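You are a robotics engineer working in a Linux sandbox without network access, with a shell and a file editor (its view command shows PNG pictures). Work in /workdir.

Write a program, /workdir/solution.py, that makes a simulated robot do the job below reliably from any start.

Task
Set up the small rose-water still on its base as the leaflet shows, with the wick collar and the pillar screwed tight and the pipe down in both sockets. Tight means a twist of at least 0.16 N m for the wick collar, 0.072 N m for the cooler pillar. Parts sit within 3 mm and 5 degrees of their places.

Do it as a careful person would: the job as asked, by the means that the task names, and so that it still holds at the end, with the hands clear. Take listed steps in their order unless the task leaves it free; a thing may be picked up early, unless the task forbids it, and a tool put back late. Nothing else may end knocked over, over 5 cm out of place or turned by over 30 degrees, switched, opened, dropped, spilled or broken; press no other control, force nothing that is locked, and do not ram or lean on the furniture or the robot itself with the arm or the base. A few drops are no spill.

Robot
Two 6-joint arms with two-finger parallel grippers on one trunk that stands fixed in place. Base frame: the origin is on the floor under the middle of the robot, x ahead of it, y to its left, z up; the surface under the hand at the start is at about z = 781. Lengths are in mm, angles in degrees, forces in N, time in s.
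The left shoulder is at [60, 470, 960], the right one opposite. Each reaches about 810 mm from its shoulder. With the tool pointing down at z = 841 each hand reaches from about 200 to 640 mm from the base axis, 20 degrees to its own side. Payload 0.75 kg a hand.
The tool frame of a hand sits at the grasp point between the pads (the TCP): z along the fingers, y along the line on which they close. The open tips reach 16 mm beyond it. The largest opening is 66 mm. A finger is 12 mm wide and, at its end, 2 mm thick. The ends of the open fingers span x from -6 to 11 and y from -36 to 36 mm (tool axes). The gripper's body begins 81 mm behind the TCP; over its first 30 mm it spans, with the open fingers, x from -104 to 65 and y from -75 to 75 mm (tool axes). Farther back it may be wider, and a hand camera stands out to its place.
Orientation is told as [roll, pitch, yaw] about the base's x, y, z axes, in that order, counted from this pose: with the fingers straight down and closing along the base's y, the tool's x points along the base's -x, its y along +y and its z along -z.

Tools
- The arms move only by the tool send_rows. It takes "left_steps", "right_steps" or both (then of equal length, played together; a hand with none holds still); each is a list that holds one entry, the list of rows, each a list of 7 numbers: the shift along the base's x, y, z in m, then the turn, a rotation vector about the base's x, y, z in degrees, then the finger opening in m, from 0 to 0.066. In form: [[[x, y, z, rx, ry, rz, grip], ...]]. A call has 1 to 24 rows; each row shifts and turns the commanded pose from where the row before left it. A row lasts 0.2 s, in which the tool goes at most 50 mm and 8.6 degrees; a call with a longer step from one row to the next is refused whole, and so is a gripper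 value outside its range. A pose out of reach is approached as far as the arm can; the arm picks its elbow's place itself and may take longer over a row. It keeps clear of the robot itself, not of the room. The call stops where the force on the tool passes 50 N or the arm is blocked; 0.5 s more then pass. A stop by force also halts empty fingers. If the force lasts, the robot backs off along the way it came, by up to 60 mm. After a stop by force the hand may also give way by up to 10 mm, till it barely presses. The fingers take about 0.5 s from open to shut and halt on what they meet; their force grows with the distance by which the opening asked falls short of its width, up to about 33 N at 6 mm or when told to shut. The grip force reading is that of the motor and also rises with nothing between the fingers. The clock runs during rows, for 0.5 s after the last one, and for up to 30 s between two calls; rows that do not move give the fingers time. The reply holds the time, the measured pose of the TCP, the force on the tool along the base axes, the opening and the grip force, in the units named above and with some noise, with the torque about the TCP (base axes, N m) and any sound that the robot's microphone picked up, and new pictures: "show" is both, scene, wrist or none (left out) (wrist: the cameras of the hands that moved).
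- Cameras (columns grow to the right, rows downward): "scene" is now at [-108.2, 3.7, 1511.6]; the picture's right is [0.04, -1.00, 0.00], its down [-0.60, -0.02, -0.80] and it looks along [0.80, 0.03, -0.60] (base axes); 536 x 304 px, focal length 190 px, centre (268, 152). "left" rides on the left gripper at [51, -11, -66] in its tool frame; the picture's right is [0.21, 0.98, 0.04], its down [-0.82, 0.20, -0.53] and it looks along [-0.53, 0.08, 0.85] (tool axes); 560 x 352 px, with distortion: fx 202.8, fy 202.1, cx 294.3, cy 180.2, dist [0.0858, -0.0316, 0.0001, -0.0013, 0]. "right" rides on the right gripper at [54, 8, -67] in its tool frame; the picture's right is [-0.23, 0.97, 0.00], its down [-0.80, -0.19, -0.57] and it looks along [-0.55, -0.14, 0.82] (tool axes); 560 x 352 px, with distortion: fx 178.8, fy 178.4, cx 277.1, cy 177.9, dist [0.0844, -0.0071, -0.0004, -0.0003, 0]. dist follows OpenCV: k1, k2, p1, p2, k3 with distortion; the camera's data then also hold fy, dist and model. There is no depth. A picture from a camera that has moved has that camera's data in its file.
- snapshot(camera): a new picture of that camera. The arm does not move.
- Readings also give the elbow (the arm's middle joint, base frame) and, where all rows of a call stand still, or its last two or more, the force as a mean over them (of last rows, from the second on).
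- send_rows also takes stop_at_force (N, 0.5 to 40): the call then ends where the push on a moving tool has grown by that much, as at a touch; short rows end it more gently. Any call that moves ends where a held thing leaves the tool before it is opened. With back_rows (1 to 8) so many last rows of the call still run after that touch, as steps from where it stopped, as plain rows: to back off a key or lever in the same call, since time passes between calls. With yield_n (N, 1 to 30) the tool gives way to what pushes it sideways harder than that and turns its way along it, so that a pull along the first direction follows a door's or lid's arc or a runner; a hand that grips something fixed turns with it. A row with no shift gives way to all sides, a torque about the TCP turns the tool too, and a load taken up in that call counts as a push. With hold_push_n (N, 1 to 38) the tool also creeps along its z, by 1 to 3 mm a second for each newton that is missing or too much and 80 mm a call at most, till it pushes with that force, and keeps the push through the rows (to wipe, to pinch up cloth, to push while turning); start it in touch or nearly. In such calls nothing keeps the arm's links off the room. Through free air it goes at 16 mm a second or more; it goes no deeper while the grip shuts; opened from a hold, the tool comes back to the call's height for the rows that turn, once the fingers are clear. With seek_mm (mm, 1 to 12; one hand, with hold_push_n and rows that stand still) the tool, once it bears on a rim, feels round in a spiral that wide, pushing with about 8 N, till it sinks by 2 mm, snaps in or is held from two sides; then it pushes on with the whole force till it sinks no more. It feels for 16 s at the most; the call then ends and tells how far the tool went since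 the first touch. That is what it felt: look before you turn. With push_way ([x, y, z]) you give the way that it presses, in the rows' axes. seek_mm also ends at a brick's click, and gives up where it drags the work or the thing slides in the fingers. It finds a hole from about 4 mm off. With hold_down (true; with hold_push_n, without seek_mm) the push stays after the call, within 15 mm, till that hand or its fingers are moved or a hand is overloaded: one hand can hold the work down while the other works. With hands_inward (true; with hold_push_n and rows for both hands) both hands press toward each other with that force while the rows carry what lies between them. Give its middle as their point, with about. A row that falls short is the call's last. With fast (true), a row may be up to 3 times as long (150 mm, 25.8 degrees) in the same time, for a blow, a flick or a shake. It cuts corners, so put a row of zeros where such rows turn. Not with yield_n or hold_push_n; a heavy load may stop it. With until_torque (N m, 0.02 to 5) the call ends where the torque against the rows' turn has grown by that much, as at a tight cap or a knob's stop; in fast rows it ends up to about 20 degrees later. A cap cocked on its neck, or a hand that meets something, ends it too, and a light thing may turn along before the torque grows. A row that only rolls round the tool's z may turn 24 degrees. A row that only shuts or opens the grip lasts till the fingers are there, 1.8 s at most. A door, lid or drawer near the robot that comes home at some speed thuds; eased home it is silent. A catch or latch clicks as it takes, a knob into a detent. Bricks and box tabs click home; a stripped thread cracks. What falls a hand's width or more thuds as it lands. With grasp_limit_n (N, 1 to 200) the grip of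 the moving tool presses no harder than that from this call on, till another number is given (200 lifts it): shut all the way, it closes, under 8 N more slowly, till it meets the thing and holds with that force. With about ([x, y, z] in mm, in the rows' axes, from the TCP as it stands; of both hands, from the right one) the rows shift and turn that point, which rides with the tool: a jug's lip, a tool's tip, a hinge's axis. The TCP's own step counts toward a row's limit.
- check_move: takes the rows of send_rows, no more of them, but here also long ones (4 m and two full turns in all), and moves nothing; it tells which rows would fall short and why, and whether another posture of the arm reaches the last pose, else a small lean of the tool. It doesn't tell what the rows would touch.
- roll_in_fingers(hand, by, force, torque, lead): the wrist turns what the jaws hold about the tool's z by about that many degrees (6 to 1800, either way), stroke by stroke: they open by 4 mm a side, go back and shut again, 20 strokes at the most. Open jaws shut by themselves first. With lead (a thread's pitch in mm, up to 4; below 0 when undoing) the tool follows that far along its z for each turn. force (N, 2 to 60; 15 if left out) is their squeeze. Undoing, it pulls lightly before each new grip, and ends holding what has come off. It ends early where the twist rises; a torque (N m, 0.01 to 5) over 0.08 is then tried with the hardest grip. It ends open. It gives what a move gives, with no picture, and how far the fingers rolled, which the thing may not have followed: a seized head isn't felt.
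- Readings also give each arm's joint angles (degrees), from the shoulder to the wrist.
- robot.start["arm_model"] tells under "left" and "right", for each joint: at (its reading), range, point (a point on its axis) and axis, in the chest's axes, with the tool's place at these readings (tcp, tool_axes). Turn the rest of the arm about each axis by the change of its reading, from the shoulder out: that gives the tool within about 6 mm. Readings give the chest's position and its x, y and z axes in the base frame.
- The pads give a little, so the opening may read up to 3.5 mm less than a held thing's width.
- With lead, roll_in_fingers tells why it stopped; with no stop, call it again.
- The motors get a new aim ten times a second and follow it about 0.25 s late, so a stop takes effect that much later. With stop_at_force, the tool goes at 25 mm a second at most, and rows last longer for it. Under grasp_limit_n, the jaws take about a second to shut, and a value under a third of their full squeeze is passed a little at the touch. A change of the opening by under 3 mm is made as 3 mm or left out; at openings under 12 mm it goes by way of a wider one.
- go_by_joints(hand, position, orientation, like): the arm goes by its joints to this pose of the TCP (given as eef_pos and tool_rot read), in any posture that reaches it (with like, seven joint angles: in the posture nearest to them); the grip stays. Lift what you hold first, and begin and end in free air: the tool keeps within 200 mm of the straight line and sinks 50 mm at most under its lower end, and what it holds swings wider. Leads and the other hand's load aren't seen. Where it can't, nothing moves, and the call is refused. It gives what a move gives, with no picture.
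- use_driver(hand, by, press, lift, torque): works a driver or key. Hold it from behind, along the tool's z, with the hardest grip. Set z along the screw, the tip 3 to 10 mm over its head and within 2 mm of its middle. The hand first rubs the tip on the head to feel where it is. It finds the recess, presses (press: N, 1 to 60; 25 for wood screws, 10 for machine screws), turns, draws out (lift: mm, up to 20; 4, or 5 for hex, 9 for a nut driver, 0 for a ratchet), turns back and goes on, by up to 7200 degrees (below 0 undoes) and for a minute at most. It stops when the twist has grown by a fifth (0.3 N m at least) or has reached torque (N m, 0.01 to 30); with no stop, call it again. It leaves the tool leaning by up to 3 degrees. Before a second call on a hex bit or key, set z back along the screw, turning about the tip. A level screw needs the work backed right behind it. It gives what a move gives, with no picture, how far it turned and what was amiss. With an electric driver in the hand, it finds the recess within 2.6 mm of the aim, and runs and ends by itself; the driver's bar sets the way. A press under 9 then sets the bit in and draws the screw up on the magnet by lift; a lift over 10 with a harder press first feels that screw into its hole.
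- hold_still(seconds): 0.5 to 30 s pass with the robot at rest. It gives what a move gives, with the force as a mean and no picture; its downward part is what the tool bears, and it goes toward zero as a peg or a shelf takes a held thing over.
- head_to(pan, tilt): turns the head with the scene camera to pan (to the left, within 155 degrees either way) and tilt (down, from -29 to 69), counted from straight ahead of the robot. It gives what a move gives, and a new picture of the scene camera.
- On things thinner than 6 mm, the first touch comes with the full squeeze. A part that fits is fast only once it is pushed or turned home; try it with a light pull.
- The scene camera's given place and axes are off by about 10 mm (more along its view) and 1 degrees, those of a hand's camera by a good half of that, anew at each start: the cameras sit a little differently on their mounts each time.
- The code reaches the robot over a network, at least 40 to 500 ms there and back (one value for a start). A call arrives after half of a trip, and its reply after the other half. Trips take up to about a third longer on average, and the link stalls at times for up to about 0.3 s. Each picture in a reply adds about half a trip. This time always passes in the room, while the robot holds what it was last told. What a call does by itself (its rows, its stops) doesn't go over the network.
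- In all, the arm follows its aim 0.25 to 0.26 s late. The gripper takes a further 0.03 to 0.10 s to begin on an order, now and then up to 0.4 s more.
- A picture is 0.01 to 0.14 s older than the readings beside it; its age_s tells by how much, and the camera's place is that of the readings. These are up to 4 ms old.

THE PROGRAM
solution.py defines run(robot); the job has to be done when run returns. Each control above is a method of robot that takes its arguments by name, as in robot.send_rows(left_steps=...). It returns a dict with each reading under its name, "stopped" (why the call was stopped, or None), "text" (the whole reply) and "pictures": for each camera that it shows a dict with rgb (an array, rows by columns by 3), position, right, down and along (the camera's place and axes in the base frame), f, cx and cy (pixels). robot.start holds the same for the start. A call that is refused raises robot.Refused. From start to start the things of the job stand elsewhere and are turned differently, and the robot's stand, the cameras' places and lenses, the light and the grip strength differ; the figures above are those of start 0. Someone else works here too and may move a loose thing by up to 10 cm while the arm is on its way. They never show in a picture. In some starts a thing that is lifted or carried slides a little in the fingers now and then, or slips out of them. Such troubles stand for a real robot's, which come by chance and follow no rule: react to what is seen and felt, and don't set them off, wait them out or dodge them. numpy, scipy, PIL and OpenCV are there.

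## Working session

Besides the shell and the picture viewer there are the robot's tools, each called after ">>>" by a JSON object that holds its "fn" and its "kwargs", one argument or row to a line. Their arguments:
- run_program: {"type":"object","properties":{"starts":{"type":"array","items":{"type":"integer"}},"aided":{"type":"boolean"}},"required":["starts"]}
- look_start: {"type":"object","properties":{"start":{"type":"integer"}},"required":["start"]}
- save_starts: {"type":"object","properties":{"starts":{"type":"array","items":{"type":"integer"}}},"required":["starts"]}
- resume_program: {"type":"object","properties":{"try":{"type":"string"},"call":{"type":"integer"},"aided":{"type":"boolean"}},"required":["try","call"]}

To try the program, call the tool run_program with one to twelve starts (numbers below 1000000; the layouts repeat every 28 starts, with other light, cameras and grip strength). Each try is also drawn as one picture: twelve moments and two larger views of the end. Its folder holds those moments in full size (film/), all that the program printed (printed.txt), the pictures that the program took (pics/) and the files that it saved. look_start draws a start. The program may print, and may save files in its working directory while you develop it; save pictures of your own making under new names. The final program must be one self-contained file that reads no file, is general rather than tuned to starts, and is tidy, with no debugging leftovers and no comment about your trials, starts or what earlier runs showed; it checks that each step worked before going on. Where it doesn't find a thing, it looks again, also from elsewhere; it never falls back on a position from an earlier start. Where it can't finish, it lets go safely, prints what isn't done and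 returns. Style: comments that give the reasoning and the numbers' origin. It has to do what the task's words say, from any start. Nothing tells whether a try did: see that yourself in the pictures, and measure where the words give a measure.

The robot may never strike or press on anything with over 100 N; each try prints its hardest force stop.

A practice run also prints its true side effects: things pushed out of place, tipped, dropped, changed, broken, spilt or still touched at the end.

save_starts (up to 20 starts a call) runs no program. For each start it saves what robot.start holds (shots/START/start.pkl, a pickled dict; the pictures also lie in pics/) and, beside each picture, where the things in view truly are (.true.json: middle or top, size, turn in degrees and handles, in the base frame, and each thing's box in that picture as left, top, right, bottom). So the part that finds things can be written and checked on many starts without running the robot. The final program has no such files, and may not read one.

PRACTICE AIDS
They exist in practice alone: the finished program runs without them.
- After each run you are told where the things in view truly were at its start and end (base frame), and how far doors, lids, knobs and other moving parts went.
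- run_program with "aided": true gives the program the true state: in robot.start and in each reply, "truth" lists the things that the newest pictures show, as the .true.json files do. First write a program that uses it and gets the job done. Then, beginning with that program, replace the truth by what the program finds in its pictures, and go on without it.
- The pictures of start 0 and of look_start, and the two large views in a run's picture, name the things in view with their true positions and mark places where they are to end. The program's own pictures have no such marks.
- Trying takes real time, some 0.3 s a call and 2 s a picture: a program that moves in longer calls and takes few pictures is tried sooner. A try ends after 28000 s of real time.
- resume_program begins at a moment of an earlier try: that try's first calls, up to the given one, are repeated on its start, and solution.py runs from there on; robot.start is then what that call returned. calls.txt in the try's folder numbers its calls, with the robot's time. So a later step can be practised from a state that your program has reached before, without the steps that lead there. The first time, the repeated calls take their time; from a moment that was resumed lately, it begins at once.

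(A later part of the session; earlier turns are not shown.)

>>> {"fn": "run_program", "kwargs": {
  "starts": [101,102,103,104,105,106,107,108,109,110],
  "aided": true
}}

```text
start 101: the program ran to its end; ended at 1913 s after 1095 calls; force stops 0; side effects: none; picture: runs/046_start101/film.png
truly, at the start (base frame, mm): still base middle [471.0, -28.0, 805.0], turned -85.0 degrees; spirit burner middle [476.0, -267.0, 831.0], turned -99.0 degrees; stove ring middle [517.0, -420.0, 847.0], turned 136.0 degrees; still pot middle [342.0, -382.0, 855.0], turned 71.0 degrees; petal basket middle [540.0, -264.0, 842.0], turned 103.0 degrees; onion head middle [369.0, -278.0, 853.0], turned 15.0 degrees; receiver bottle middle [623.0, 367.0, 848.0], turned -38.0 degrees; drip funnel middle [706.0, 255.0, 802.0], turned -18.0 degrees; cooler drum middle [510.0, 237.0, 843.0], turned 77.0 degrees; swan neck pipe middle [413.0, 314.0, 835.0], turned 80.0 degrees; wick collar middle [624.0, 292.0, 823.0], turned -84.0 degrees; cooler pillar middle [499.0, 374.0, 875.0], turned 14.0 degrees; still cooler board middle [525.0, 294.0, 813.0], turned 80.0 degrees; still pot board middle [446.0, -349.0, 800.0], turned 85.0 degrees
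truly, at the end (base frame, mm): still base middle [472.0, -28.0, 805.0], turned -85.0 degrees; spirit burner middle [465.0, 45.0, 819.0], turned -78.0 degrees; stove ring middle [465.0, 44.0, 844.0], turned -84.0 degrees; still pot middle [463.0, 44.0, 914.0], turned -174.0 degrees; onion head middle [464.0, 45.0, 989.0], turned 127.0 degrees; receiver bottle middle [481.0, -121.0, 839.0], turned 142.0 degrees; drip funnel middle [706.0, 255.0, 802.0], turned -18.0 degrees; cooler drum middle [510.0, 237.0, 843.0], turned 77.0 degrees; swan neck pipe middle [414.0, 314.0, 835.0], turned 80.0 degrees; wick collar middle [465.0, 45.0, 841.0], turned 105.0 degrees; cooler pillar middle [537.0, -116.0, 891.0], turned -19.0 degrees; still pot board middle [446.0, -349.0, 800.0], turned 86.0 degrees; still cooler board middle [525.0, 294.0, 813.0], turned 80.0 degrees; small green t-shirt middle [493.0, 708.0, 823.0], its own corners (two of the hem, then the upper outer ends) [[469.0, 662.0, 796.0], [480.0, 727.0, 796.0], [481.0, 795.0, 796.0], [525.0, 639.0, 796.0]], the middle of its top edge [513.0, 761.0, 816.0], 20% lying open; small wicker basket middle [488.0, 707.0, 826.0], turned -95.0 degrees
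truly, parts that move: kitchen scale tare button slides from 0 (shut) to 2 (open) mm: -0 at the start, -0 to -0 on the way, -0 at the end
Seated the burner: 1.0 mm aside, 1.3 mm up, 0.2 degrees off.
Seated the collar: 0.0 mm aside, 3.5 mm up, 0.0 degrees off.
Tightened the collar: 1240 degrees, 0.44 N m.
Seated the burner: 0.5 mm aside, 1.1 mm up, 0.5 degrees off.
Seated the ring: 1.4 mm aside, 1.3 mm up, 0.5 degrees off.
Seated the pot: 1.1 mm aside, 1.2 mm up, 0.7 degrees off.
Seated the basket: 0.1 mm aside, -0.2 mm up, 1.1 degrees off.
Seated the head: 1.2 mm aside, 0.8 mm up, 1.1 degrees off.
Seated the pillar: 0.0 mm aside, 3.3 mm up, 0.0 degrees off.
Tightened the pillar: 1597 degrees, 0.29 N m.
Starting over with the bottle: the bottle has slipped out of the fingers.
Seated the bottle: 0.1 mm aside, 0.7 mm up, 0.5 degrees off.
Starting over with the funnel: no hand can bring the funnel to its place.
Starting over with the funnel: no hand can bring the funnel to its place.
Starting over with the funnel: no hand can bring the funnel to its place.
Starting over with the funnel: no hand can bring the funnel to its place.
Starting over with the funnel: no hand can bring the funnel to its place.
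Stopped: no hand can bring the funnel to its place. Not done: seat the funnel, seat the drum, seat the pipe.

start 102: the program ran to its end; ended at 2123 s after 1091 calls; force stops 0; side effects: none; picture: runs/046_start102/film.png
truly, at the start (base frame, mm): still base middle [466.0, 12.0, 791.0], turned 96.0 degrees; spirit burner middle [479.0, 305.0, 813.0], turned 93.0 degrees; stove ring middle [392.0, 378.0, 830.0], turned -174.0 degrees; still pot middle [509.0, 455.0, 838.0], turned -159.0 degrees; petal basket middle [417.0, 248.0, 825.0], turned 10.0 degrees; onion head middle [559.0, 317.0, 836.0], turned 93.0 degrees; receiver bottle middle [388.0, -403.0, 833.0], turned 151.0 degrees; drip funnel middle [326.0, -252.0, 787.0], turned -177.0 degrees; cooler drum middle [495.0, -261.0, 827.0], turned -96.0 degrees; swan neck pipe middle [595.0, -329.0, 820.0], turned -96.0 degrees; wick collar middle [365.0, -326.0, 808.0], turned -135.0 degrees; cooler pillar middle [516.0, -394.0, 859.0], turned -147.0 degrees; still cooler board middle [485.0, -318.0, 798.0], turned -96.0 degrees; still pot board middle [468.0, 365.0, 785.0], turned -66.0 degrees
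truly, at the end (base frame, mm): still base middle [468.0, 12.0, 791.0], turned 94.0 degrees; stove ring middle [473.0, -61.0, 828.0], turned 9.0 degrees; still pot middle [474.0, -61.0, 898.0], turned -88.0 degrees; onion head middle [474.0, -62.0, 971.0], turned -39.0 degrees; receiver bottle middle [462.0, 104.0, 823.0], turned -157.0 degrees; drip funnel middle [461.0, 103.0, 865.0], turned 48.0 degrees; cooler drum middle [443.0, 100.0, 941.0], turned 92.0 degrees; swan neck pipe middle [469.0, 20.0, 1010.0], turned 94.0 degrees; cooler pillar middle [405.0, 99.0, 875.0], turned -2.0 degrees; still pot board middle [468.0, 365.0, 785.0], turned -66.0 degrees; still cooler board middle [485.0, -318.0, 798.0], turned -96.0 degrees; small green t-shirt middle [339.0, 743.0, 809.0], its own corners (two of the hem, then the upper outer ends) [[323.0, 693.0, 782.0], [322.0, 759.0, 781.0], [311.0, 826.0, 781.0], [382.0, 681.0, 781.0]], the middle of its top edge [348.0, 799.0, 802.0], 20% lying open; small wicker basket middle [333.0, 741.0, 812.0], turned -85.0 degrees
truly, parts that move: kitchen scale tare button slides from 0 (shut) to 2 (open) mm: -0 at the start, -0 to -0 on the way, -0 at the end
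Seated the burner: 1.0 mm aside, 1.2 mm up, 1.0 degrees off.
Seated the collar: 0.0 mm aside, 3.8 mm up, 0.0 degrees off.
Tightened the collar: 1140 degrees, 0.36 N m.
Seated the burner: 0.1 mm aside, 0.6 mm up, 0.6 degrees off.
Seated the ring: 0.6 mm aside, 0.9 mm up, 0.6 degrees off.
Seated the pot: 0.7 mm aside, 0.3 mm up, 0.2 degrees off.
Seated the basket: 0.4 mm aside, -0.2 mm up, 0.3 degrees off.
Seated the head: 1.0 mm aside, 0.1 mm up, 1.0 degrees off.
Seated the pillar: 0.0 mm aside, 4.1 mm up, 0.0 degrees off.
Tightened the pillar: 1740 degrees, 0.17 N m.
Seated the bottle: 0.9 mm aside, 0.4 mm up, 0.6 degrees off.
Starting over with the funnel: the base is not where it was.
Starting over with the funnel: the base is not where it was.
Seated the funnel: 0.9 mm aside, 0.5 mm up, 0.3 degrees off.
Seated the drum: 0.6 mm aside, 2.1 mm up, 1.5 degrees off.
Seated the pipe: 0.5 mm aside, 0.7 mm up, 1.0 degrees off.
The still is set up.

start 103: the program ran to its end; ended at 1777 s after 991 calls; force stops 0; side effects: none; picture: runs/046_start103/film.png
truly, at the start (base frame, mm): still base middle [556.0, -14.0, 794.0], turned -66.0 degrees; spirit burner middle [386.0, 228.0, 816.0], turned -20.0 degrees; stove ring middle [397.0, 382.0, 833.0], turned -89.0 degrees; still pot middle [524.0, 407.0, 841.0], turned -69.0 degrees; petal basket middle [470.0, 286.0, 828.0], turned 85.0 degrees; onion head middle [599.0, 324.0, 839.0], turned 8.0 degrees; receiver bottle middle [496.0, -401.0, 836.0], turned 23.0 degrees; drip funnel middle [446.0, -289.0, 803.0], turned -132.0 degrees; cooler drum middle [551.0, -274.0, 831.0], turned -79.0 degrees; swan neck pipe middle [666.0, -311.0, 823.0], turned -79.0 degrees; wick collar middle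 [456.0, -338.0, 812.0], turned 79.0 degrees; cooler pillar middle [608.0, -396.0, 862.0], turned 178.0 degrees; still pot board middle [479.0, 356.0, 788.0], turned -71.0 degrees; still cooler board middle [557.0, -332.0, 802.0], turned -79.0 degrees
truly, at the end (base frame, mm): still base middle [558.0, -18.0, 794.0], turned -66.0 degrees; spirit burner middle [528.0, 48.0, 807.0], turned 124.0 degrees; stove ring middle [529.0, 48.0, 832.0], turned 172.0 degrees; still pot middle [528.0, 48.0, 901.0], turned -145.0 degrees; onion head middle [528.0, 49.0, 974.0], turned -48.0 degrees; receiver bottle middle [595.0, -100.0, 827.0], turned 13.0 degrees; drip funnel middle [595.0, -100.0, 869.0], turned -162.0 degrees; cooler drum middle [612.0, -93.0, 944.0], turned -66.0 degrees; swan neck pipe middle [560.0, -27.0, 1013.0], turned -67.0 degrees; cooler pillar middle [646.0, -79.0, 878.0], turned -18.0 degrees; still pot board middle [479.0, 356.0, 788.0], turned -71.0 degrees; small green t-shirt middle [331.0, 713.0, 812.0], its own corners (two of the hem, then the upper outer ends) [[319.0, 662.0, 785.0], [313.0, 728.0, 784.0], [296.0, 794.0, 785.0], [379.0, 655.0, 785.0]], the middle of its top edge [336.0, 770.0, 805.0], 20% lying open; small wicker basket middle [326.0, 711.0, 815.0], turned -80.0 degrees; still cooler board middle [557.0, -332.0, 802.0], turned -79.0 degrees; saffron mortar middle [561.0, 670.0, 811.0], turned -80.0 degrees
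truly, parts that move: kitchen scale tare button slides from 0 (shut) to 2 (open) mm: -0 at the start, -0 to -0 on the way, -0 at the end
Starting over with the burner: the burner is not where it was.
Seated the burner: 0.4 mm aside, 1.4 mm up, 0.9 degrees off.
Seated the collar: 0.0 mm aside, 2.9 mm up, 0.0 degrees off.
Tightened the collar: 973 degrees, 0.32 N m.
Seated the burner: 0.4 mm aside, 0.4 mm up, 0.3 degrees off.
Seated the ring: 1.1 mm aside, 0.8 mm up, 0.5 degrees off.
Seated the pot: 1.5 mm aside, 1.4 mm up, 0.3 degrees off.
Starting over with the basket: the basket has slipped out of the fingers.
Seated the basket: 0.4 mm aside, -0.6 mm up, 0.4 degrees off.
Seated the head: 0.9 mm aside, -0.6 mm up, 0.6 degrees off.
Seated the pillar: 0.0 mm aside, 3.5 mm up, 0.0 degrees off.
Tightened the pillar: 1280 degrees, 0.16 N m.
Seated the bottle: 0.4 mm aside, 0.4 mm up, 0.6 degrees off.
Seated the funnel: 0.9 mm aside, 1.1 mm up, 0.7 degrees off.
Seated the drum: 0.6 mm aside, 2.0 mm up, 1.8 degrees off.
Seated the pipe: 0.5 mm aside, 1.0 mm up, 1.7 degrees off.
The still is set up.

start 104: the program ran to its end; ended at 2244 s after 1258 calls; force stops 0; side effects: rs head on the floor; picture: runs/046_start104/film.png
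truly, at the start (base frame, mm): still base middle [553.0, 84.0, 802.0], turned -69.0 degrees; spirit burner middle [479.0, 341.0, 826.0], turned -106.0 degrees; stove ring middle [345.0, 431.0, 842.0], turned -58.0 degrees; still pot middle [488.0, 501.0, 850.0], turned 31.0 degrees; petal basket middle [405.0, 280.0, 837.0], turned 121.0 degrees; onion head middle [544.0, 391.0, 848.0], turned 34.0 degrees; receiver bottle middle [528.0, -344.0, 843.0], turned -114.0 degrees; drip funnel middle [510.0, -221.0, 811.0], turned -78.0 degrees; cooler drum middle [613.0, -210.0, 838.0], turned -81.0 degrees; swan neck pipe middle [726.0, -250.0, 830.0], turned -81.0 degrees; wick collar middle [494.0, -294.0, 819.0], turned 63.0 degrees; cooler pillar middle [666.0, -331.0, 869.0], turned 62.0 degrees; still pot board middle [462.0, 409.0, 797.0], turned -61.0 degrees; still cooler board middle [618.0, -267.0, 809.0], turned -81.0 degrees
truly, at the end (base frame, mm): still base middle [541.0, 77.0, 802.0], turned -71.0 degrees; spirit burner middle [517.0, 144.0, 815.0], turned 35.0 degrees; stove ring middle [518.0, 143.0, 839.0], turned -129.0 degrees; still pot middle [517.0, 142.0, 907.0], turned -107.0 degrees; petal basket middle [967.0, 258.0, 809.0], turned 23.0 degrees; onion head middle [1939.0, -1228.0, 40.0], turned 18.0 degrees; receiver bottle middle [528.0, -344.0, 843.0], turned -114.0 degrees; drip funnel middle [510.0, -221.0, 811.0], turned -78.0 degrees; cooler drum middle [613.0, -210.0, 838.0], turned -81.0 degrees; swan neck pipe middle [726.0, -250.0, 830.0], turned -81.0 degrees; cooler pillar middle [622.0, 9.0, 886.0], turned 16.0 degrees; still pot board middle [462.0, 409.0, 797.0], turned -61.0 degrees; small green t-shirt middle [320.0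, 776.0, 820.0], its own corners (two of the hem, then the upper outer ends) [[312.0, 724.0, 793.0], [302.0, 789.0, 793.0], [280.0, 854.0, 793.0], [372.0, 721.0, 793.0]], the middle of its top edge [322.0, 833.0, 813.0], 20% lying open
truly, parts that move: kitchen scale tare button slides from 0 (shut) to 2 (open) mm: -0 at the start, -0 to -0 on the way, -0 at the end
Seated the burner: 0.8 mm aside, 2.1 mm up, 1.0 degrees off.
Seated the collar: 0.0 mm aside, 1.8 mm up, 0.0 degrees off.
Tightened the collar: 993 degrees, 0.38 N m.
Seated the burner: 0.5 mm aside, 0.9 mm up, 0.3 degrees off.
Seated the ring: 1.2 mm aside, 0.1 mm up, 0.2 degrees off.
Seated the pot: 0.6 mm aside, 0.9 mm up, 0.2 degrees off.
Starting over with the basket: the basket is not where it was.
Seated the basket: 0.3 mm aside, -0.5 mm up, 0.3 degrees off.
Seated the head: 0.8 mm aside, 0.4 mm up, 0.4 degrees off.
Seated the pillar: 0.0 mm aside, 4.1 mm up, 0.0 degrees off.
Starting over with the pillar: something was heard to fall.
Seated the pot: 0.9 mm aside, 0.4 mm up, 1.0 degrees off.
Starting over with the head: the head is nowhere to be seen.
Starting over with the head: the head is nowhere to be seen.
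Starting over with the head: the head is nowhere to be seen.
Starting over with the head: the head is nowhere to be seen.
Starting over with the head: the head is nowhere to be seen.
Stopped: the head is nowhere to be seen. Not done: seat the head, tighten the pillar, seat the bottle, seat the funnel, seat the drum, seat the pipe.

start 105: the program ran to its end; ended at 1958 s after 1172 calls; force stops 0; side effects: none; picture: runs/046_start105/film.png
truly, at the start (base frame, mm): still base middle [478.0, -86.0, 797.0], turned -81.0 degrees; spirit burner middle [435.0, -415.0, 820.0], turned -94.0 degrees; stove ring middle [555.0, -490.0, 837.0], turned 172.0 degrees; still pot middle [529.0, -363.0, 845.0], turned -33.0 degrees; petal basket middle [409.0, -347.0, 832.0], turned 36.0 degrees; onion head middle [449.0, -493.0, 843.0], turned -149.0 degrees; receiver bottle middle [492.0, 304.0, 841.0], turned -35.0 degrees; drip funnel middle [329.0, -385.0, 800.0], turned 158.0 degrees; cooler drum middle [435.0, 154.0, 835.0], turned 98.0 degrees; swan neck pipe middle [317.0, 198.0, 827.0], turned 98.0 degrees; wick collar middle [534.0, 246.0, 815.0], turned 8.0 degrees; cooler pillar middle [381.0, 282.0, 868.0], turned -67.0 degrees; still cooler board middle [431.0, 213.0, 805.0], turned 98.0 degrees; still pot board middle [493.0, -422.0, 791.0], turned -179.0 degrees
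truly, at the end (base frame, mm): still base middle [478.0, -87.0, 797.0], turned -81.0 degrees; spirit burner middle [466.0, -13.0, 811.0], turned 74.0 degrees; stove ring middle [467.0, -13.0, 836.0], turned 163.0 degrees; still pot middle [467.0, -12.0, 908.0], turned 25.0 degrees; onion head middle [468.0, -12.0, 984.0], turned -58.0 degrees; receiver bottle middle [492.0, -181.0, 831.0], turned 91.0 degrees; drip funnel middle [492.0, -181.0, 874.0], turned -124.0 degrees; cooler drum middle [511.0, -179.0, 952.0], turned -80.0 degrees; swan neck pipe middle [317.0, 198.0, 827.0], turned 98.0 degrees; cooler pillar middle [549.0, -172.0, 884.0], turned 167.0 degrees; small green t-shirt middle [348.0, 639.0, 815.0], its own corners (two of the hem, then the upper outer ends) [[331.0, 590.0, 787.0], [332.0, 656.0, 787.0], [321.0, 723.0, 787.0], [390.0, 577.0, 787.0]], the middle of its top edge [358.0, 695.0, 808.0], 20% lying open; still pot board middle [493.0, -422.0, 791.0], turned -179.0 degrees; small wicker basket middle [342.0, 637.0, 817.0], turned -86.0 degrees; saffron mortar middle [563.0, 512.0, 814.0], turned -106.0 degrees; still cooler board middle [431.0, 214.0, 805.0], turned 98.0 degrees
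truly, parts that move: kitchen scale tare button slides from 0 (shut) to 2 (open) mm: -0 at the start, -0 to -0 on the way, -0 at the end
Seated the burner: 0.5 mm aside, 1.4 mm up, 0.7 degrees off.
Seated the collar: 0.0 mm aside, 5.8 mm up, 0.0 degrees off.
Tightened the collar: 1378 degrees, 0.24 N m.
Seated the burner: 0.2 mm aside, 1.1 mm up, 0.6 degrees off.
Seated the ring: 0.7 mm aside, 0.8 mm up, 0.7 degrees off.
Seated the pot: 0.4 mm aside, 0.7 mm up, 0.5 degrees off.
Seated the basket: 0.4 mm aside, -0.3 mm up, 1.1 degrees off.
Seated the head: 0.1 mm aside, -0.5 mm up, 0.4 degrees off.
Seated the pillar: 0.0 mm aside, 3.8 mm up, 0.0 degrees off.
Tightened the pillar: 1740 degrees, 0.17 N m.
Seated the bottle: 0.1 mm aside, -0.0 mm up, 0.3 degrees off.
Seated the funnel: 0.3 mm aside, 0.5 mm up, 1.0 degrees off.
Seated the drum: 0.8 mm aside, 2.3 mm up, 2.0 degrees off.
Starting over with the pipe: a pose was out of reach.
Starting over with the pipe: a pose was out of reach.
Starting over with the pipe: a pose was out of reach.
Starting over with the pipe: a pose was out of reach.
Starting over with the pipe: a pose was out of reach.
Stopped: a pose was out of reach. Not done: seat the pipe.

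start 106: the program ran to its end; ended at 2009 s after 1133 calls; force stops 0; side effects: none; picture: runs/046_start106/film.png
truly, at the start (base frame, mm): still base middle [593.0, -71.0, 801.0], turned -93.0 degrees; spirit burner middle [595.0, 195.0, 825.0], turned -100.0 degrees; stove ring middle [516.0, 307.0, 841.0], turned 31.0 degrees; still pot middle [692.0, 287.0, 848.0], turned -156.0 degrees; petal basket middle [508.0, 192.0, 836.0], turned 110.0 degrees; onion head middle [714.0, 169.0, 846.0], turned -53.0 degrees; receiver bottle middle [363.0, -444.0, 842.0], turned -8.0 degrees; drip funnel middle [321.0, -322.0, 804.0], turned -64.0 degrees; cooler drum middle [483.0, -325.0, 836.0], turned -101.0 degrees; swan neck pipe middle [575.0, -400.0, 829.0], turned -101.0 degrees; wick collar middle [358.0, -353.0, 818.0], turned -73.0 degrees; cooler pillar middle [492.0, -456.0, 867.0], turned 4.0 degrees; still cooler board middle [468.0, -380.0, 808.0], turned -101.0 degrees; still pot board middle [619.0, 256.0, 796.0], turned -95.0 degrees; leaflet middle [776.0, -438.0, 917.0], turned -116.0 degrees
truly, at the end (base frame, mm): still base middle [569.0, -47.0, 801.0], turned -85.0 degrees; spirit burner middle [563.0, 24.0, 814.0], turned 147.0 degrees; stove ring middle [563.0, 24.0, 837.0], turned 133.0 degrees; still pot middle [563.0, 24.0, 905.0], turned 172.0 degrees; onion head middle [562.0, 25.0, 977.0], turned -69.0 degrees; receiver bottle middle [578.0, -135.0, 833.0], turned 88.0 degrees; drip funnel middle [578.0, -134.0, 874.0], turned -8.0 degrees; cooler drum middle [595.0, -133.0, 947.0], turned -86.0 degrees; swan neck pipe middle [568.0, -55.0, 1014.0], turned -85.0 degrees; cooler pillar middle [632.0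, -131.0, 883.0], turned -55.0 degrees; still cooler board middle [469.0, -380.0, 808.0], turned -101.0 degrees; small green t-shirt middle [612.0, 669.0, 819.0], its own corners (two of the hem, then the upper outer ends) [[583.0, 625.0, 792.0], [601.0, 689.0, 792.0], [608.0, 757.0, 792.0], [636.0, 597.0, 792.0]], the middle of its top edge [637.0, 720.0, 812.0], 20% lying open
truly, parts that move: kitchen scale tare button slides from 0 (shut) to 2 (open) mm: -0 at the start, -0 to -0 on the way, -0 at the end
Seated the burner: 0.8 mm aside, 1.7 mm up, 0.5 degrees off.
Seated the collar: 0.0 mm aside, 4.9 mm up, 0.0 degrees off.
Tightened the collar: 1374 degrees, 0.43 N m.
Seated the burner: 0.3 mm aside, 0.6 mm up, 0.4 degrees off.
Seated the ring: 0.5 mm aside, 0.6 mm up, 0.2 degrees off.
Seated the pot: 0.6 mm aside, 2.0 mm up, 0.3 degrees off.
Seated the basket: 0.4 mm aside, -0.8 mm up, 0.5 degrees off.
Seated the head: 1.5 mm aside, -1.1 mm up, 0.6 degrees off.
Seated the pillar: 0.0 mm aside, 4.0 mm up, 0.0 degrees off.
Tightened the pillar: 1746 degrees, 0.19 N m.
Seated the bottle: 0.4 mm aside, -0.2 mm up, 0.2 degrees off.
Seated the funnel: 1.3 mm aside, 1.1 mm up, 0.4 degrees off.
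Seated the drum: 0.8 mm aside, 2.4 mm up, 1.9 degrees off.
Seated the pipe: 0.6 mm aside, -0.2 mm up, 1.0 degrees off.
The still is set up.

start 107: the program ran to its end; ended at 1742 s after 1064 calls; force stops 0; side effects: none; picture: runs/046_start107/film.png
truly, at the start (base frame, mm): still base middle [570.0, -91.0, 797.0], turned -101.0 degrees; spirit burner middle [513.0, 147.0, 823.0], turned -55.0 degrees; stove ring middle [455.0, 318.0, 839.0], turned 104.0 degrees; still pot middle [611.0, 267.0, 846.0], turned 29.0 degrees; petal basket middle [429.0, 173.0, 834.0], turned 10.0 degrees; onion head middle [617.0, 141.0, 844.0], turned 7.0 degrees; receiver bottle middle [407.0, -486.0, 839.0], turned 148.0 degrees; drip funnel middle [410.0, -346.0, 806.0], turned -135.0 degrees; cooler drum middle [512.0, -369.0, 833.0], turned -100.0 degrees; swan neck pipe middle [605.0, -445.0, 826.0], turned -100.0 degrees; wick collar middle [387.0, -406.0, 815.0], turned -91.0 degrees; cooler pillar middle [522.0, -502.0, 865.0], turned -20.0 degrees; still cooler board middle [497.0, -425.0, 805.0], turned -100.0 degrees; still pot board middle [553.0, 241.0, 793.0], turned -97.0 degrees
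truly, at the end (base frame, mm): still base middle [540.0, -61.0, 797.0], turned -93.0 degrees; spirit burner middle [543.0, 10.0, 810.0], turned 35.0 degrees; stove ring middle [544.0, 10.0, 834.0], turned -169.0 degrees; still pot middle [543.0, 10.0, 903.0], turned -40.0 degrees; onion head middle [544.0, 10.0, 975.0], turned -34.0 degrees; receiver bottle middle [536.0, -151.0, 829.0], turned -108.0 degrees; drip funnel middle [535.0, -151.0, 871.0], turned -85.0 degrees; cooler drum middle [553.0, -152.0, 945.0], turned -94.0 degrees; swan neck pipe middle [538.0, -70.0, 1013.0], turned -94.0 degrees; wick collar middle [543.0, 10.0, 832.0], turned -18.0 degrees; cooler pillar middle [590.0, -155.0, 880.0], turned -103.0 degrees; still cooler board middle [497.0, -425.0, 805.0], turned -100.0 degrees; small green t-shirt middle [535.0, 640.0, 816.0], its own corners (two of the hem, then the upper outer ends) [[512.0, 593.0, 788.0], [521.0, 659.0, 788.0], [519.0, 727.0, 788.0], [569.0, 573.0, 788.0]], the middle of its top edge [553.0, 694.0, 809.0], 20% lying open; small wicker basket middle [529.0, 639.0, 818.0], turned -93.0 degrees
truly, parts that move: kitchen scale tare button slides from 0 (shut) to 2 (open) mm: -0 at the start, -0 to -0 on the way, -0 at the end
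Seated the burner: 1.1 mm aside, 1.4 mm up, 0.4 degrees off.
Seated the collar: 0.0 mm aside, 3.3 mm up, 0.0 degrees off.
Tightened the collar: 1260 degrees, 0.31 N m.
Seated the burner: 0.4 mm aside, 0.6 mm up, 0.6 degrees off.
Starting over with the ring: the ring is not where it was.
Seated the ring: 0.8 mm aside, 0.8 mm up, 0.4 degrees off.
Seated the pot: 0.6 mm aside, -0.3 mm up, 0.4 degrees off.
Seated the basket: 0.7 mm aside, -0.6 mm up, 0.5 degrees off.
Seated the head: 0.8 mm aside, -0.5 mm up, 0.8 degrees off.
Seated the pillar: 0.0 mm aside, 4.1 mm up, 0.0 degrees off.
Tightened the pillar: 1671 degrees, 0.08 N m.
Seated the bottle: 0.5 mm aside, -0.2 mm up, 0.1 degrees off.
Seated the funnel: 1.2 mm aside, 0.1 mm up, 1.4 degrees off.
Seated the drum: 1.1 mm aside, 1.2 mm up, 1.5 degrees off.
Seated the pipe: 0.9 mm aside, -1.4 mm up, 1.5 degrees off.
The still is set up.

start 108: the program ran to its end; ended at 1788 s after 1087 calls; force stops 0; side effects: none; picture: runs/046_start108/film.png
truly, at the start (base frame, mm): still base middle [510.0, -21.0, 791.0], turned -107.0 degrees; spirit burner middle [515.0, -288.0, 817.0], turned 36.0 degrees; stove ring middle [498.0, -419.0, 833.0], turned -85.0 degrees; still pot middle [323.0, -391.0, 841.0], turned 166.0 degrees; petal basket middle [424.0, -285.0, 828.0], turned 50.0 degrees; onion head middle [338.0, -279.0, 839.0], turned -86.0 degrees; receiver bottle middle [572.0, 480.0, 834.0], turned 154.0 degrees; drip funnel middle [632.0, 335.0, 801.0], turned -65.0 degrees; cooler drum middle [526.0, 317.0, 829.0], turned 102.0 degrees; swan neck pipe middle [407.0, 351.0, 821.0], turned 102.0 degrees; wick collar middle [600.0, 402.0, 809.0], turned -65.0 degrees; cooler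 pillar middle [464.0, 439.0, 861.0], turned -68.0 degrees; still cooler board middle [518.0, 375.0, 799.0], turned 102.0 degrees; still pot board middle [413.0, -352.0, 786.0], turned 83.0 degrees
truly, at the end (base frame, mm): still base middle [515.0, -22.0, 791.0], turned -105.0 degrees; spirit burner middle [534.0, 50.0, 805.0], turned 36.0 degrees; stove ring middle [535.0, 49.0, 830.0], turned -65.0 degrees; still pot middle [536.0, 49.0, 900.0], turned -163.0 degrees; onion head middle [535.0, 50.0, 975.0], turned -164.0 degrees; receiver bottle middle [491.0, -112.0, 825.0], turned 11.0 degrees; drip funnel middle [491.0, -112.0, 867.0], turned -24.0 degrees; cooler drum middle [509.0, -116.0, 944.0], turned -107.0 degrees; swan neck pipe middle [511.0, -30.0, 1014.0], turned -106.0 degrees; wick collar middle [534.0, 50.0, 827.0], turned -120.0 degrees; cooler pillar middle [546.0, -127.0, 877.0], turned 150.0 degrees; still pot board middle [413.0, -352.0, 786.0], turned 83.0 degrees; still cooler board middle [518.0, 375.0, 799.0], turned 102.0 degrees; small green t-shirt middle [482.0, 726.0, 809.0], its own corners (two of the hem, then the upper outer ends) [[457.0, 680.0, 782.0], [469.0, 745.0, 781.0], [471.0, 813.0, 782.0], [513.0, 657.0, 782.0]], the middle of its top edge [502.0, 779.0, 802.0], 20% lying open; small wicker basket middle [477.0, 725.0, 812.0], turned -96.0 degrees
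truly, parts that move: kitchen scale tare button slides from 0 (shut) to 2 (open) mm: -0 at the start, -0 to -0 on the way, -0 at the end
Seated the burner: 0.7 mm aside, 1.5 mm up, 0.5 degrees off.
Seated the collar: 0.0 mm aside, 4.3 mm up, 0.0 degrees off.
Tightened the collar: 1335 degrees, 0.42 N m.
Seated the burner: 0.3 mm aside, 0.8 mm up, 0.6 degrees off.
Seated the ring: 0.9 mm aside, 0.8 mm up, 0.3 degrees off.
Seated the pot: 0.4 mm aside, 0.8 mm up, 0.3 degrees off.
Seated the basket: 0.2 mm aside, -0.4 mm up, 0.2 degrees off.
Seated the head: 1.0 mm aside, -0.7 mm up, 0.3 degrees off.
Seated the pillar: 0.0 mm aside, 4.1 mm up, 0.0 degrees off.
Tightened the pillar: 1504 degrees, 0.19 N m.
Seated the bottle: 0.4 mm aside, 0.1 mm up, 0.2 degrees off.
Seated the funnel: 0.8 mm aside, -0.3 mm up, 0.3 degrees off.
Seated the drum: 1.3 mm aside, 1.3 mm up, 2.4 degrees off.
Seated the pipe: 0.9 mm aside, -1.1 mm up, 0.9 degrees off.
The still is set up.

start 109: the program ran to its end; ended at 1988 s after 1095 calls; force stops 0; side effects: none; picture: runs/046_start109/film.png
truly, at the start (base frame, mm): still base middle [542.0, 38.0, 806.0], turned -77.0 degrees; spirit burner middle [399.0, 362.0, 831.0], turned 147.0 degrees; stove ring middle [451.0, 496.0, 847.0], turned -2.0 degrees; still pot middle [608.0, 397.0, 855.0], turned 7.0 degrees; petal basket middle [470.0, 316.0, 842.0], turned 127.0 degrees; onion head middle [545.0, 286.0, 853.0], turned -147.0 degrees; receiver bottle middle [389.0, -378.0, 849.0], turned -16.0 degrees; drip funnel middle [380.0, -218.0, 815.0], turned -87.0 degrees; cooler drum middle [487.0, -219.0, 843.0], turned -88.0 degrees; swan neck pipe middle [596.0, -275.0, 835.0], turned -88.0 degrees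; wick collar middle [380.0, -306.0, 824.0], turned 48.0 degrees; cooler pillar middle [525.0, -350.0, 875.0], turned 64.0 degrees; still cooler board middle [484.0, -278.0, 814.0], turned -88.0 degrees; still pot board middle [508.0, 396.0, 801.0], turned -115.0 degrees
truly, at the end (base frame, mm): still base middle [542.0, 36.0, 806.0], turned -77.0 degrees; spirit burner middle [526.0, 107.0, 820.0], turned 123.0 degrees; stove ring middle [526.0, 108.0, 844.0], turned -12.0 degrees; still pot middle [526.0, 108.0, 914.0], turned -62.0 degrees; onion head middle [527.0, 108.0, 988.0], turned 174.0 degrees; receiver bottle middle [564.0, -53.0, 839.0], turned 89.0 degrees; drip funnel middle [563.0, -53.0, 881.0], turned -36.0 degrees; cooler drum middle [582.0, -49.0, 957.0], turned -77.0 degrees; swan neck pipe middle [542.0, 27.0, 1027.0], turned -79.0 degrees; cooler pillar middle [618.0, -41.0, 891.0], turned 163.0 degrees; still pot board middle [508.0, 396.0, 801.0], turned -115.0 degrees; still cooler board middle [484.0, -278.0, 814.0], turned -88.0 degrees; small green t-shirt middle [368.0, 777.0, 824.0], its own corners (two of the hem, then the upper outer ends) [[351.0, 728.0, 797.0], [352.0, 793.0, 796.0], [342.0, 861.0, 797.0], [410.0, 714.0, 797.0]], the middle of its top edge [379.0, 833.0, 817.0], 20% lying open; small wicker basket middle [363.0, 775.0, 827.0], turned -86.0 degrees
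truly, parts that move: kitchen scale tare button slides from 0 (shut) to 2 (open) mm: -0 at the start, -0 to -0 on the way, -0 at the end
Seated the burner: 0.6 mm aside, 1.5 mm up, 0.3 degrees off.
Seated the collar: 0.0 mm aside, 3.1 mm up, 0.0 degrees off.
Tightened the collar: 1155 degrees, 0.22 N m.
Seated the burner: 0.7 mm aside, 0.5 mm up, 0.6 degrees off.
Seated the ring: 0.4 mm aside, 0.4 mm up, 0.8 degrees off.
Seated the pot: 1.4 mm aside, 0.9 mm up, 0.5 degrees off.
Seated the basket: 0.1 mm aside, 0.1 mm up, 0.4 degrees off.
Seated the head: 0.7 mm aside, 0.1 mm up, 1.2 degrees off.
Seated the pillar: 0.0 mm aside, 3.5 mm up, 0.0 degrees off.
Tightened the pillar: 1470 degrees, 0.13 N m.
Seated the bottle: 0.1 mm aside, -0.0 mm up, 0.4 degrees off.
Seated the funnel: 1.2 mm aside, -0.3 mm up, 0.5 degrees off.
Seated the drum: 1.3 mm aside, 1.5 mm up, 2.2 degrees off.
Starting over with the pipe: the left arm has no free way.
Starting over with the pipe: the left arm has no free way.
Seated the pipe: 2.9 mm aside, -0.0 mm up, 3.0 degrees off.
The still is set up.

start 110: the program ran to its end; ended at 1854 s after 943 calls; force stops 0; side effects: none; picture: runs/046_start110/film.png
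truly, at the start (base frame, mm): still base middle [596.0, -32.0, 797.0], turned -106.0 degrees; spirit burner middle [496.0, 258.0, 821.0], turned -95.0 degrees; stove ring middle [515.0, 388.0, 837.0], turned -104.0 degrees; still pot middle [699.0, 383.0, 845.0], turned 69.0 degrees; petal basket middle [600.0, 238.0, 833.0], turned 136.0 degrees; onion head middle [684.0, 245.0, 843.0], turned 34.0 degrees; receiver bottle middle [422.0, -374.0, 839.0], turned 150.0 degrees; drip funnel middle [354.0, -228.0, 800.0], turned 30.0 degrees; cooler drum middle [522.0, -277.0, 833.0], turned -100.0 degrees; swan neck pipe middle [614.0, -351.0, 825.0], turned -100.0 degrees; wick collar middle [392.0, -302.0, 815.0], turned -170.0 degrees; cooler pillar middle [532.0, -408.0, 864.0], turned -99.0 degrees; still cooler board middle [508.0, -332.0, 805.0], turned -100.0 degrees
truly, at the end (base frame, mm): still base middle [498.0, -19.0, 797.0], turned -109.0 degrees; stove ring middle [522.0, 47.0, 834.0], turned -64.0 degrees; still pot middle [522.0, 48.0, 902.0], turned 40.0 degrees; onion head middle [523.0, 49.0, 973.0], turned -10.0 degrees; receiver bottle middle [470.0, -104.0, 829.0], turned -145.0 degrees; drip funnel middle [469.0, -104.0, 870.0], turned 0.0 degrees; cooler drum middle [487.0, -109.0, 943.0], turned -111.0 degrees; swan neck pipe middle [495.0, -26.0, 1011.0], turned -110.0 degrees; cooler pillar middle [521.0, -122.0, 879.0], turned 48.0 degrees; still cooler board middle [508.0, -332.0, 805.0], turned -100.0 degrees
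truly, parts that move: kitchen scale tare button slides from 0 (shut) to 2 (open) mm: -0 at the start, -0 to -0 on the way, -0 at the end
Starting over with the base: the base is not where it was.
Seated the burner: 0.6 mm aside, 0.9 mm up, 0.4 degrees off.
Seated the collar: 0.0 mm aside, 4.1 mm up, 0.0 degrees off.
Tightened the collar: 1297 degrees, 0.51 N m.
Seated the burner: 0.1 mm aside, 0.9 mm up, 0.3 degrees off.
Seated the ring: 0.6 mm aside, 0.4 mm up, 0.6 degrees off.
Seated the pot: 1.0 mm aside, 0.5 mm up, 0.2 degrees off.
Seated the basket: 0.2 mm aside, -0.7 mm up, 0.2 degrees off.
Seated the head: 0.7 mm aside, -0.9 mm up, 0.4 degrees off.
Seated the pillar: 0.0 mm aside, 3.6 mm up, 0.0 degrees off.
Tightened the pillar: 1350 degrees, 0.25 N m.
Seated the bottle: 0.5 mm aside, 0.6 mm up, 0.1 degrees off.
Seated the funnel: 0.9 mm aside, -0.4 mm up, 1.2 degrees off.
Seated the drum: 0.5 mm aside, 2.5 mm up, 2.1 degrees off.
Seated the pipe: 1.2 mm aside, -0.3 mm up, 2.1 degrees off.
The still is set up.
```

```bash
cd /workdir; python3 dev/res.py 046 | cut -c1-220; python3 dev/summ.py 046 104 | cut -c1-600
```

```text
046_start101  pillar 1597 stalled×4 T0.29 collar 1240 stalled×2 T0.44 pot[ 1.2 -2.7  0.1] y-89 t0 basket[ 1.2 -2.7  1. ] y-100 t0 funnel[-354.6  257.8  -79.8] y67 t62 drum[-353.7   41.8 -114.7] y162 t0 pipe[-355.4  -28. 
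046_start102  pillar 1740 stalled×3 T0.17 collar 1140 stalled×4 T0.36 | fails 2
046_start103  pillar 1280 stalled×3 T0.16 collar 973 stalled×3 T0.32 | fails 2
046_start104  pillar 1100 stalled×0 T-0.02 collar 993 stalled×4 T0.38 basket[  38.5  461.7 -123. ] y94 t83 head[1760.   897.  -938.6] y89 t120 bottle[ 304.3 -149.4    7.7] y-43 t0 funnel[ 182.1 -126.3  -65.1] y-7 t0 drum
046_start105  pillar 1740 stalled×6 T0.17 collar 1378 stalled×3 T0.24 pipe[-316.5 -114.4 -197.7] y179 t0 | fails 6
046_start106  pillar 1746 stalled×10 T0.19 collar 1374 stalled×4 T0.43 | fails 0
046_start107  pillar 1671 stalled×5 T0.08 collar 1260 stalled×3 T0.31 pipe[-0.3 -1.5 -0.8] y-1 t3 | fails 1
046_start108  pillar 1504 stalled×3 T0.19 collar 1335 stalled×6 T0.42 | fails 0
046_start109  pillar 1470 stalled×9 T0.13 collar 1155 stalled×5 T0.22 pipe[-0.8 -2.  -0.5] y-2 t6 | fails 2
046_start110  pillar 1350 stalled×3 T0.25 collar 1297 stalled×2 T0.51 | fails 1
046_start104 end@1257 2243.5 
  [draw_nearer base@14] base [-28. -10. 0. -0. -0. -14.] 56.0 2.0 14.3 left; review base 0.83 20690 [ 9.3 1.7 0.4 -0. 0. 11.1]; base [-15. -4. 0. 0. -0. -2.] 38.0; 
  [seat collar@105] 2 descents; 
  [tighten collar@214] strokes 955:0.44 974:0.09 993:0.38 sq38 n41; 
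  [seat basket@443] check basket 0.02 688 [-0.6 0.6 -0. 0. -0. -0. ]; FAIL basket the basket is not where it was 448; 
  [tighten pillar@627] SOUND 859 thud; FAIL pillar something was heard to fall 859; strokes 1060:-0.02 1080:-0.04 1100:-0.01 sq22 n55; 
  [recover pillar@859] SOUND 860 thud, thud, thud; review ring 0.23 7269 [-0.7 0.9 1.7 1.1 1.3 -0. ]; review pot 0.13 6075 [ 1.4 -2.2 2.3 -0.8 -0.8 0. ]; review head 0.08 2733 [-0.7 -0.8 0.6 -0.2 0.4 0. ]; 
  [seat pot@908] gone? basket 0.29 368; 2 descents; 
  [seat head@966] verify head 0.32 847 [0.6 0.7 0.1]; verify head 0.32 1403 [0.2 0.5 0.4]; verify head 0.26 1947 [0.6 0.8 0.4]; FAIL head the head is nowhere to be seen 975; 
  [seat head@1023] verify head 0.31 791 [ 0.4 -0.2 1. ]; verify head 0.31 1222 [ 0.1 -1. 0.3]; verify head 0.3 1719 [ 0.2 -1. 0.2]; FAIL head the head is nowhere to be seen 1032; 
  [seat head@1079] verify head 0.29 796 [0.4 0.3 1. ]; verify head 0.28 1329 [0.2 0.5 1. ]; verify head 0.27 1790 [0.4 0.5 0.8]; FAIL head the head is nowhere to be seen 1088; 
  [seat head@1135] verify head 0.27 729 [0.1 0.6 0.3]; verify head 0.24 1126 [0. 1. 0.6]; verify head 0.25 1541 [0.3 0.8 0.5]; FAIL head the head is nowhere to be seen 1144; 
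  [seat head@1192] verify head 0.29 793 [2.8 5.9 9.1]; verify head 0.23 1256 [0.6 1. 0.6]; verify head 0.17 1750 [ 0.1 -0.1 0.5]; FAIL head the head is nowhere to be seen 1201; 
  [seat head@1248] verify head 0.34 766 [ 0.5 -0.6 1.2]; verify head 0.3 1276 [1.1 0.6 1.5]; verify head 0.28 1810 [1.2 0.7 1.5]; FAIL head the head is nowhere to be seen 1256; 
  [end@1257] FINAL basket [ 38.5 461.7 -123. ] yaw 94 tilt 83; FINAL head [1760. 897. -938.6] yaw 89 tilt 120; FINAL bottle [ 304.3 -149.4 7.7] yaw -43 tilt 0; FINAL funnel [ 182.1 -126.3 -65.1] yaw -7 tilt 0; FINAL drum [ 205.2 -43.8 -111.1] yaw -10 tilt 0; FINAL pipe [ 360.1 68.5 -187.4] yaw -10 tilt 0;
```

```bash
cd /workdir/dev && cat t8.py; sed -n 1,16p tr.py; grep -l "thud" ../runs/*/dbg.txt | while read f; do echo $f $(grep -m1 "FAIL.*heard" $f); done
```

```text
from env import *
d=sys.argv[1]; L=load(rdir(d)); last=None
for i in range(int(sys.argv[2]),int(sys.argv[3])):
    n,a,r=L[i]; T={t['name']:t for t in r.get('truth') or []}
    s=' | '.join(f"{k} {np.array(T[TN[k]]['centre']).astype(int)} y{T[TN[k]]['yaw']:.0f} t{T[TN[k]]['tilt']}" for k in sys.argv[4].split(',') if TN[k] in T)
    if s!=last or r.get('heard'): print(i,r.get('time_s'),s,r.get('heard') or ''); last=s
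TN={'base':'still base','burner':'spirit burner','collar':'wick collar','ring':'stove ring','pot':'still pot','basket':'petal basket','head':'onion head','pillar':'cooler pillar','bottle':'receiver bottle','funnel':'drip funnel','drum':'cooler drum','pipe':'swan neck pipe'}
TN2={**TN,'lamp':'spirit burner'}
def tthing(n,T):
    t=T[TN[n]]; s=T['still base']['size'][0]/318; Rz=about(2,t['yaw'])
    if t['tilt']>20: Rz=Rz@about(0,t['tilt'])
    return Thing(n,pose(np.array(t['centre'])-s*Rz@SHAPES[n].middle,Rz),s)
def true_off(n,T):
    p=SEATS[n].parent if n=='collar' else 'base'
    if TN[n] not in T or TN[p] not in T: return n+' ?'
    t,b=T[TN[n]],T[TN[p]]; s=T['still base']['size'][0]/318
    if n=='collar':
        return f"{n} dist-seat {norm(np.subtract(t['centre'],b['centre']))-s*(26.3+12.75-17.5):.1f} yaw {wrap(t['yaw']-b['yaw']):.0f} tilt {t['tilt']:.0f}/{b['tilt']:.0f}"
    at=np.zeros(3); k=n
    while k!='base': at+=SEATS[k].place; k=SEATS[k].parent
    B=tthing('base',T); B.frame=moved(B.frame,2*UP); d=(np.array(t['centre'])-B.at(at+SHAPES[n].middle))@B.frame[:3,:3]
    return f"{n} {d.round(1)} yaw {wrap(t['yaw']-b['yaw']):.0f} tilt {t['tilt']:.0f} base {b['centre'][0]:.0f},{b['centre'][1]:.0f},{b['yaw']:.0f}"
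../runs/039_start20/dbg.txt FAIL collar something was heard to fall 174
../runs/040_start14/dbg.txt
../runs/040_start20/dbg.txt FAIL drum something was heard to fall 1375
../runs/041_start16/dbg.txt FAIL pipe something was heard to fall 1172
../runs/041_start21/dbg.txt FAIL pipe something was heard to fall 1192
../runs/042_start23/dbg.txt FAIL pillar something was heard to fall 657
../runs/045_start30/dbg.txt
../runs/045_start48/dbg.txt
../runs/045_start60/dbg.txt FAIL pipe something was heard to fall 981
../runs/046_start104/dbg.txt FAIL pillar something was heard to fall 859
```

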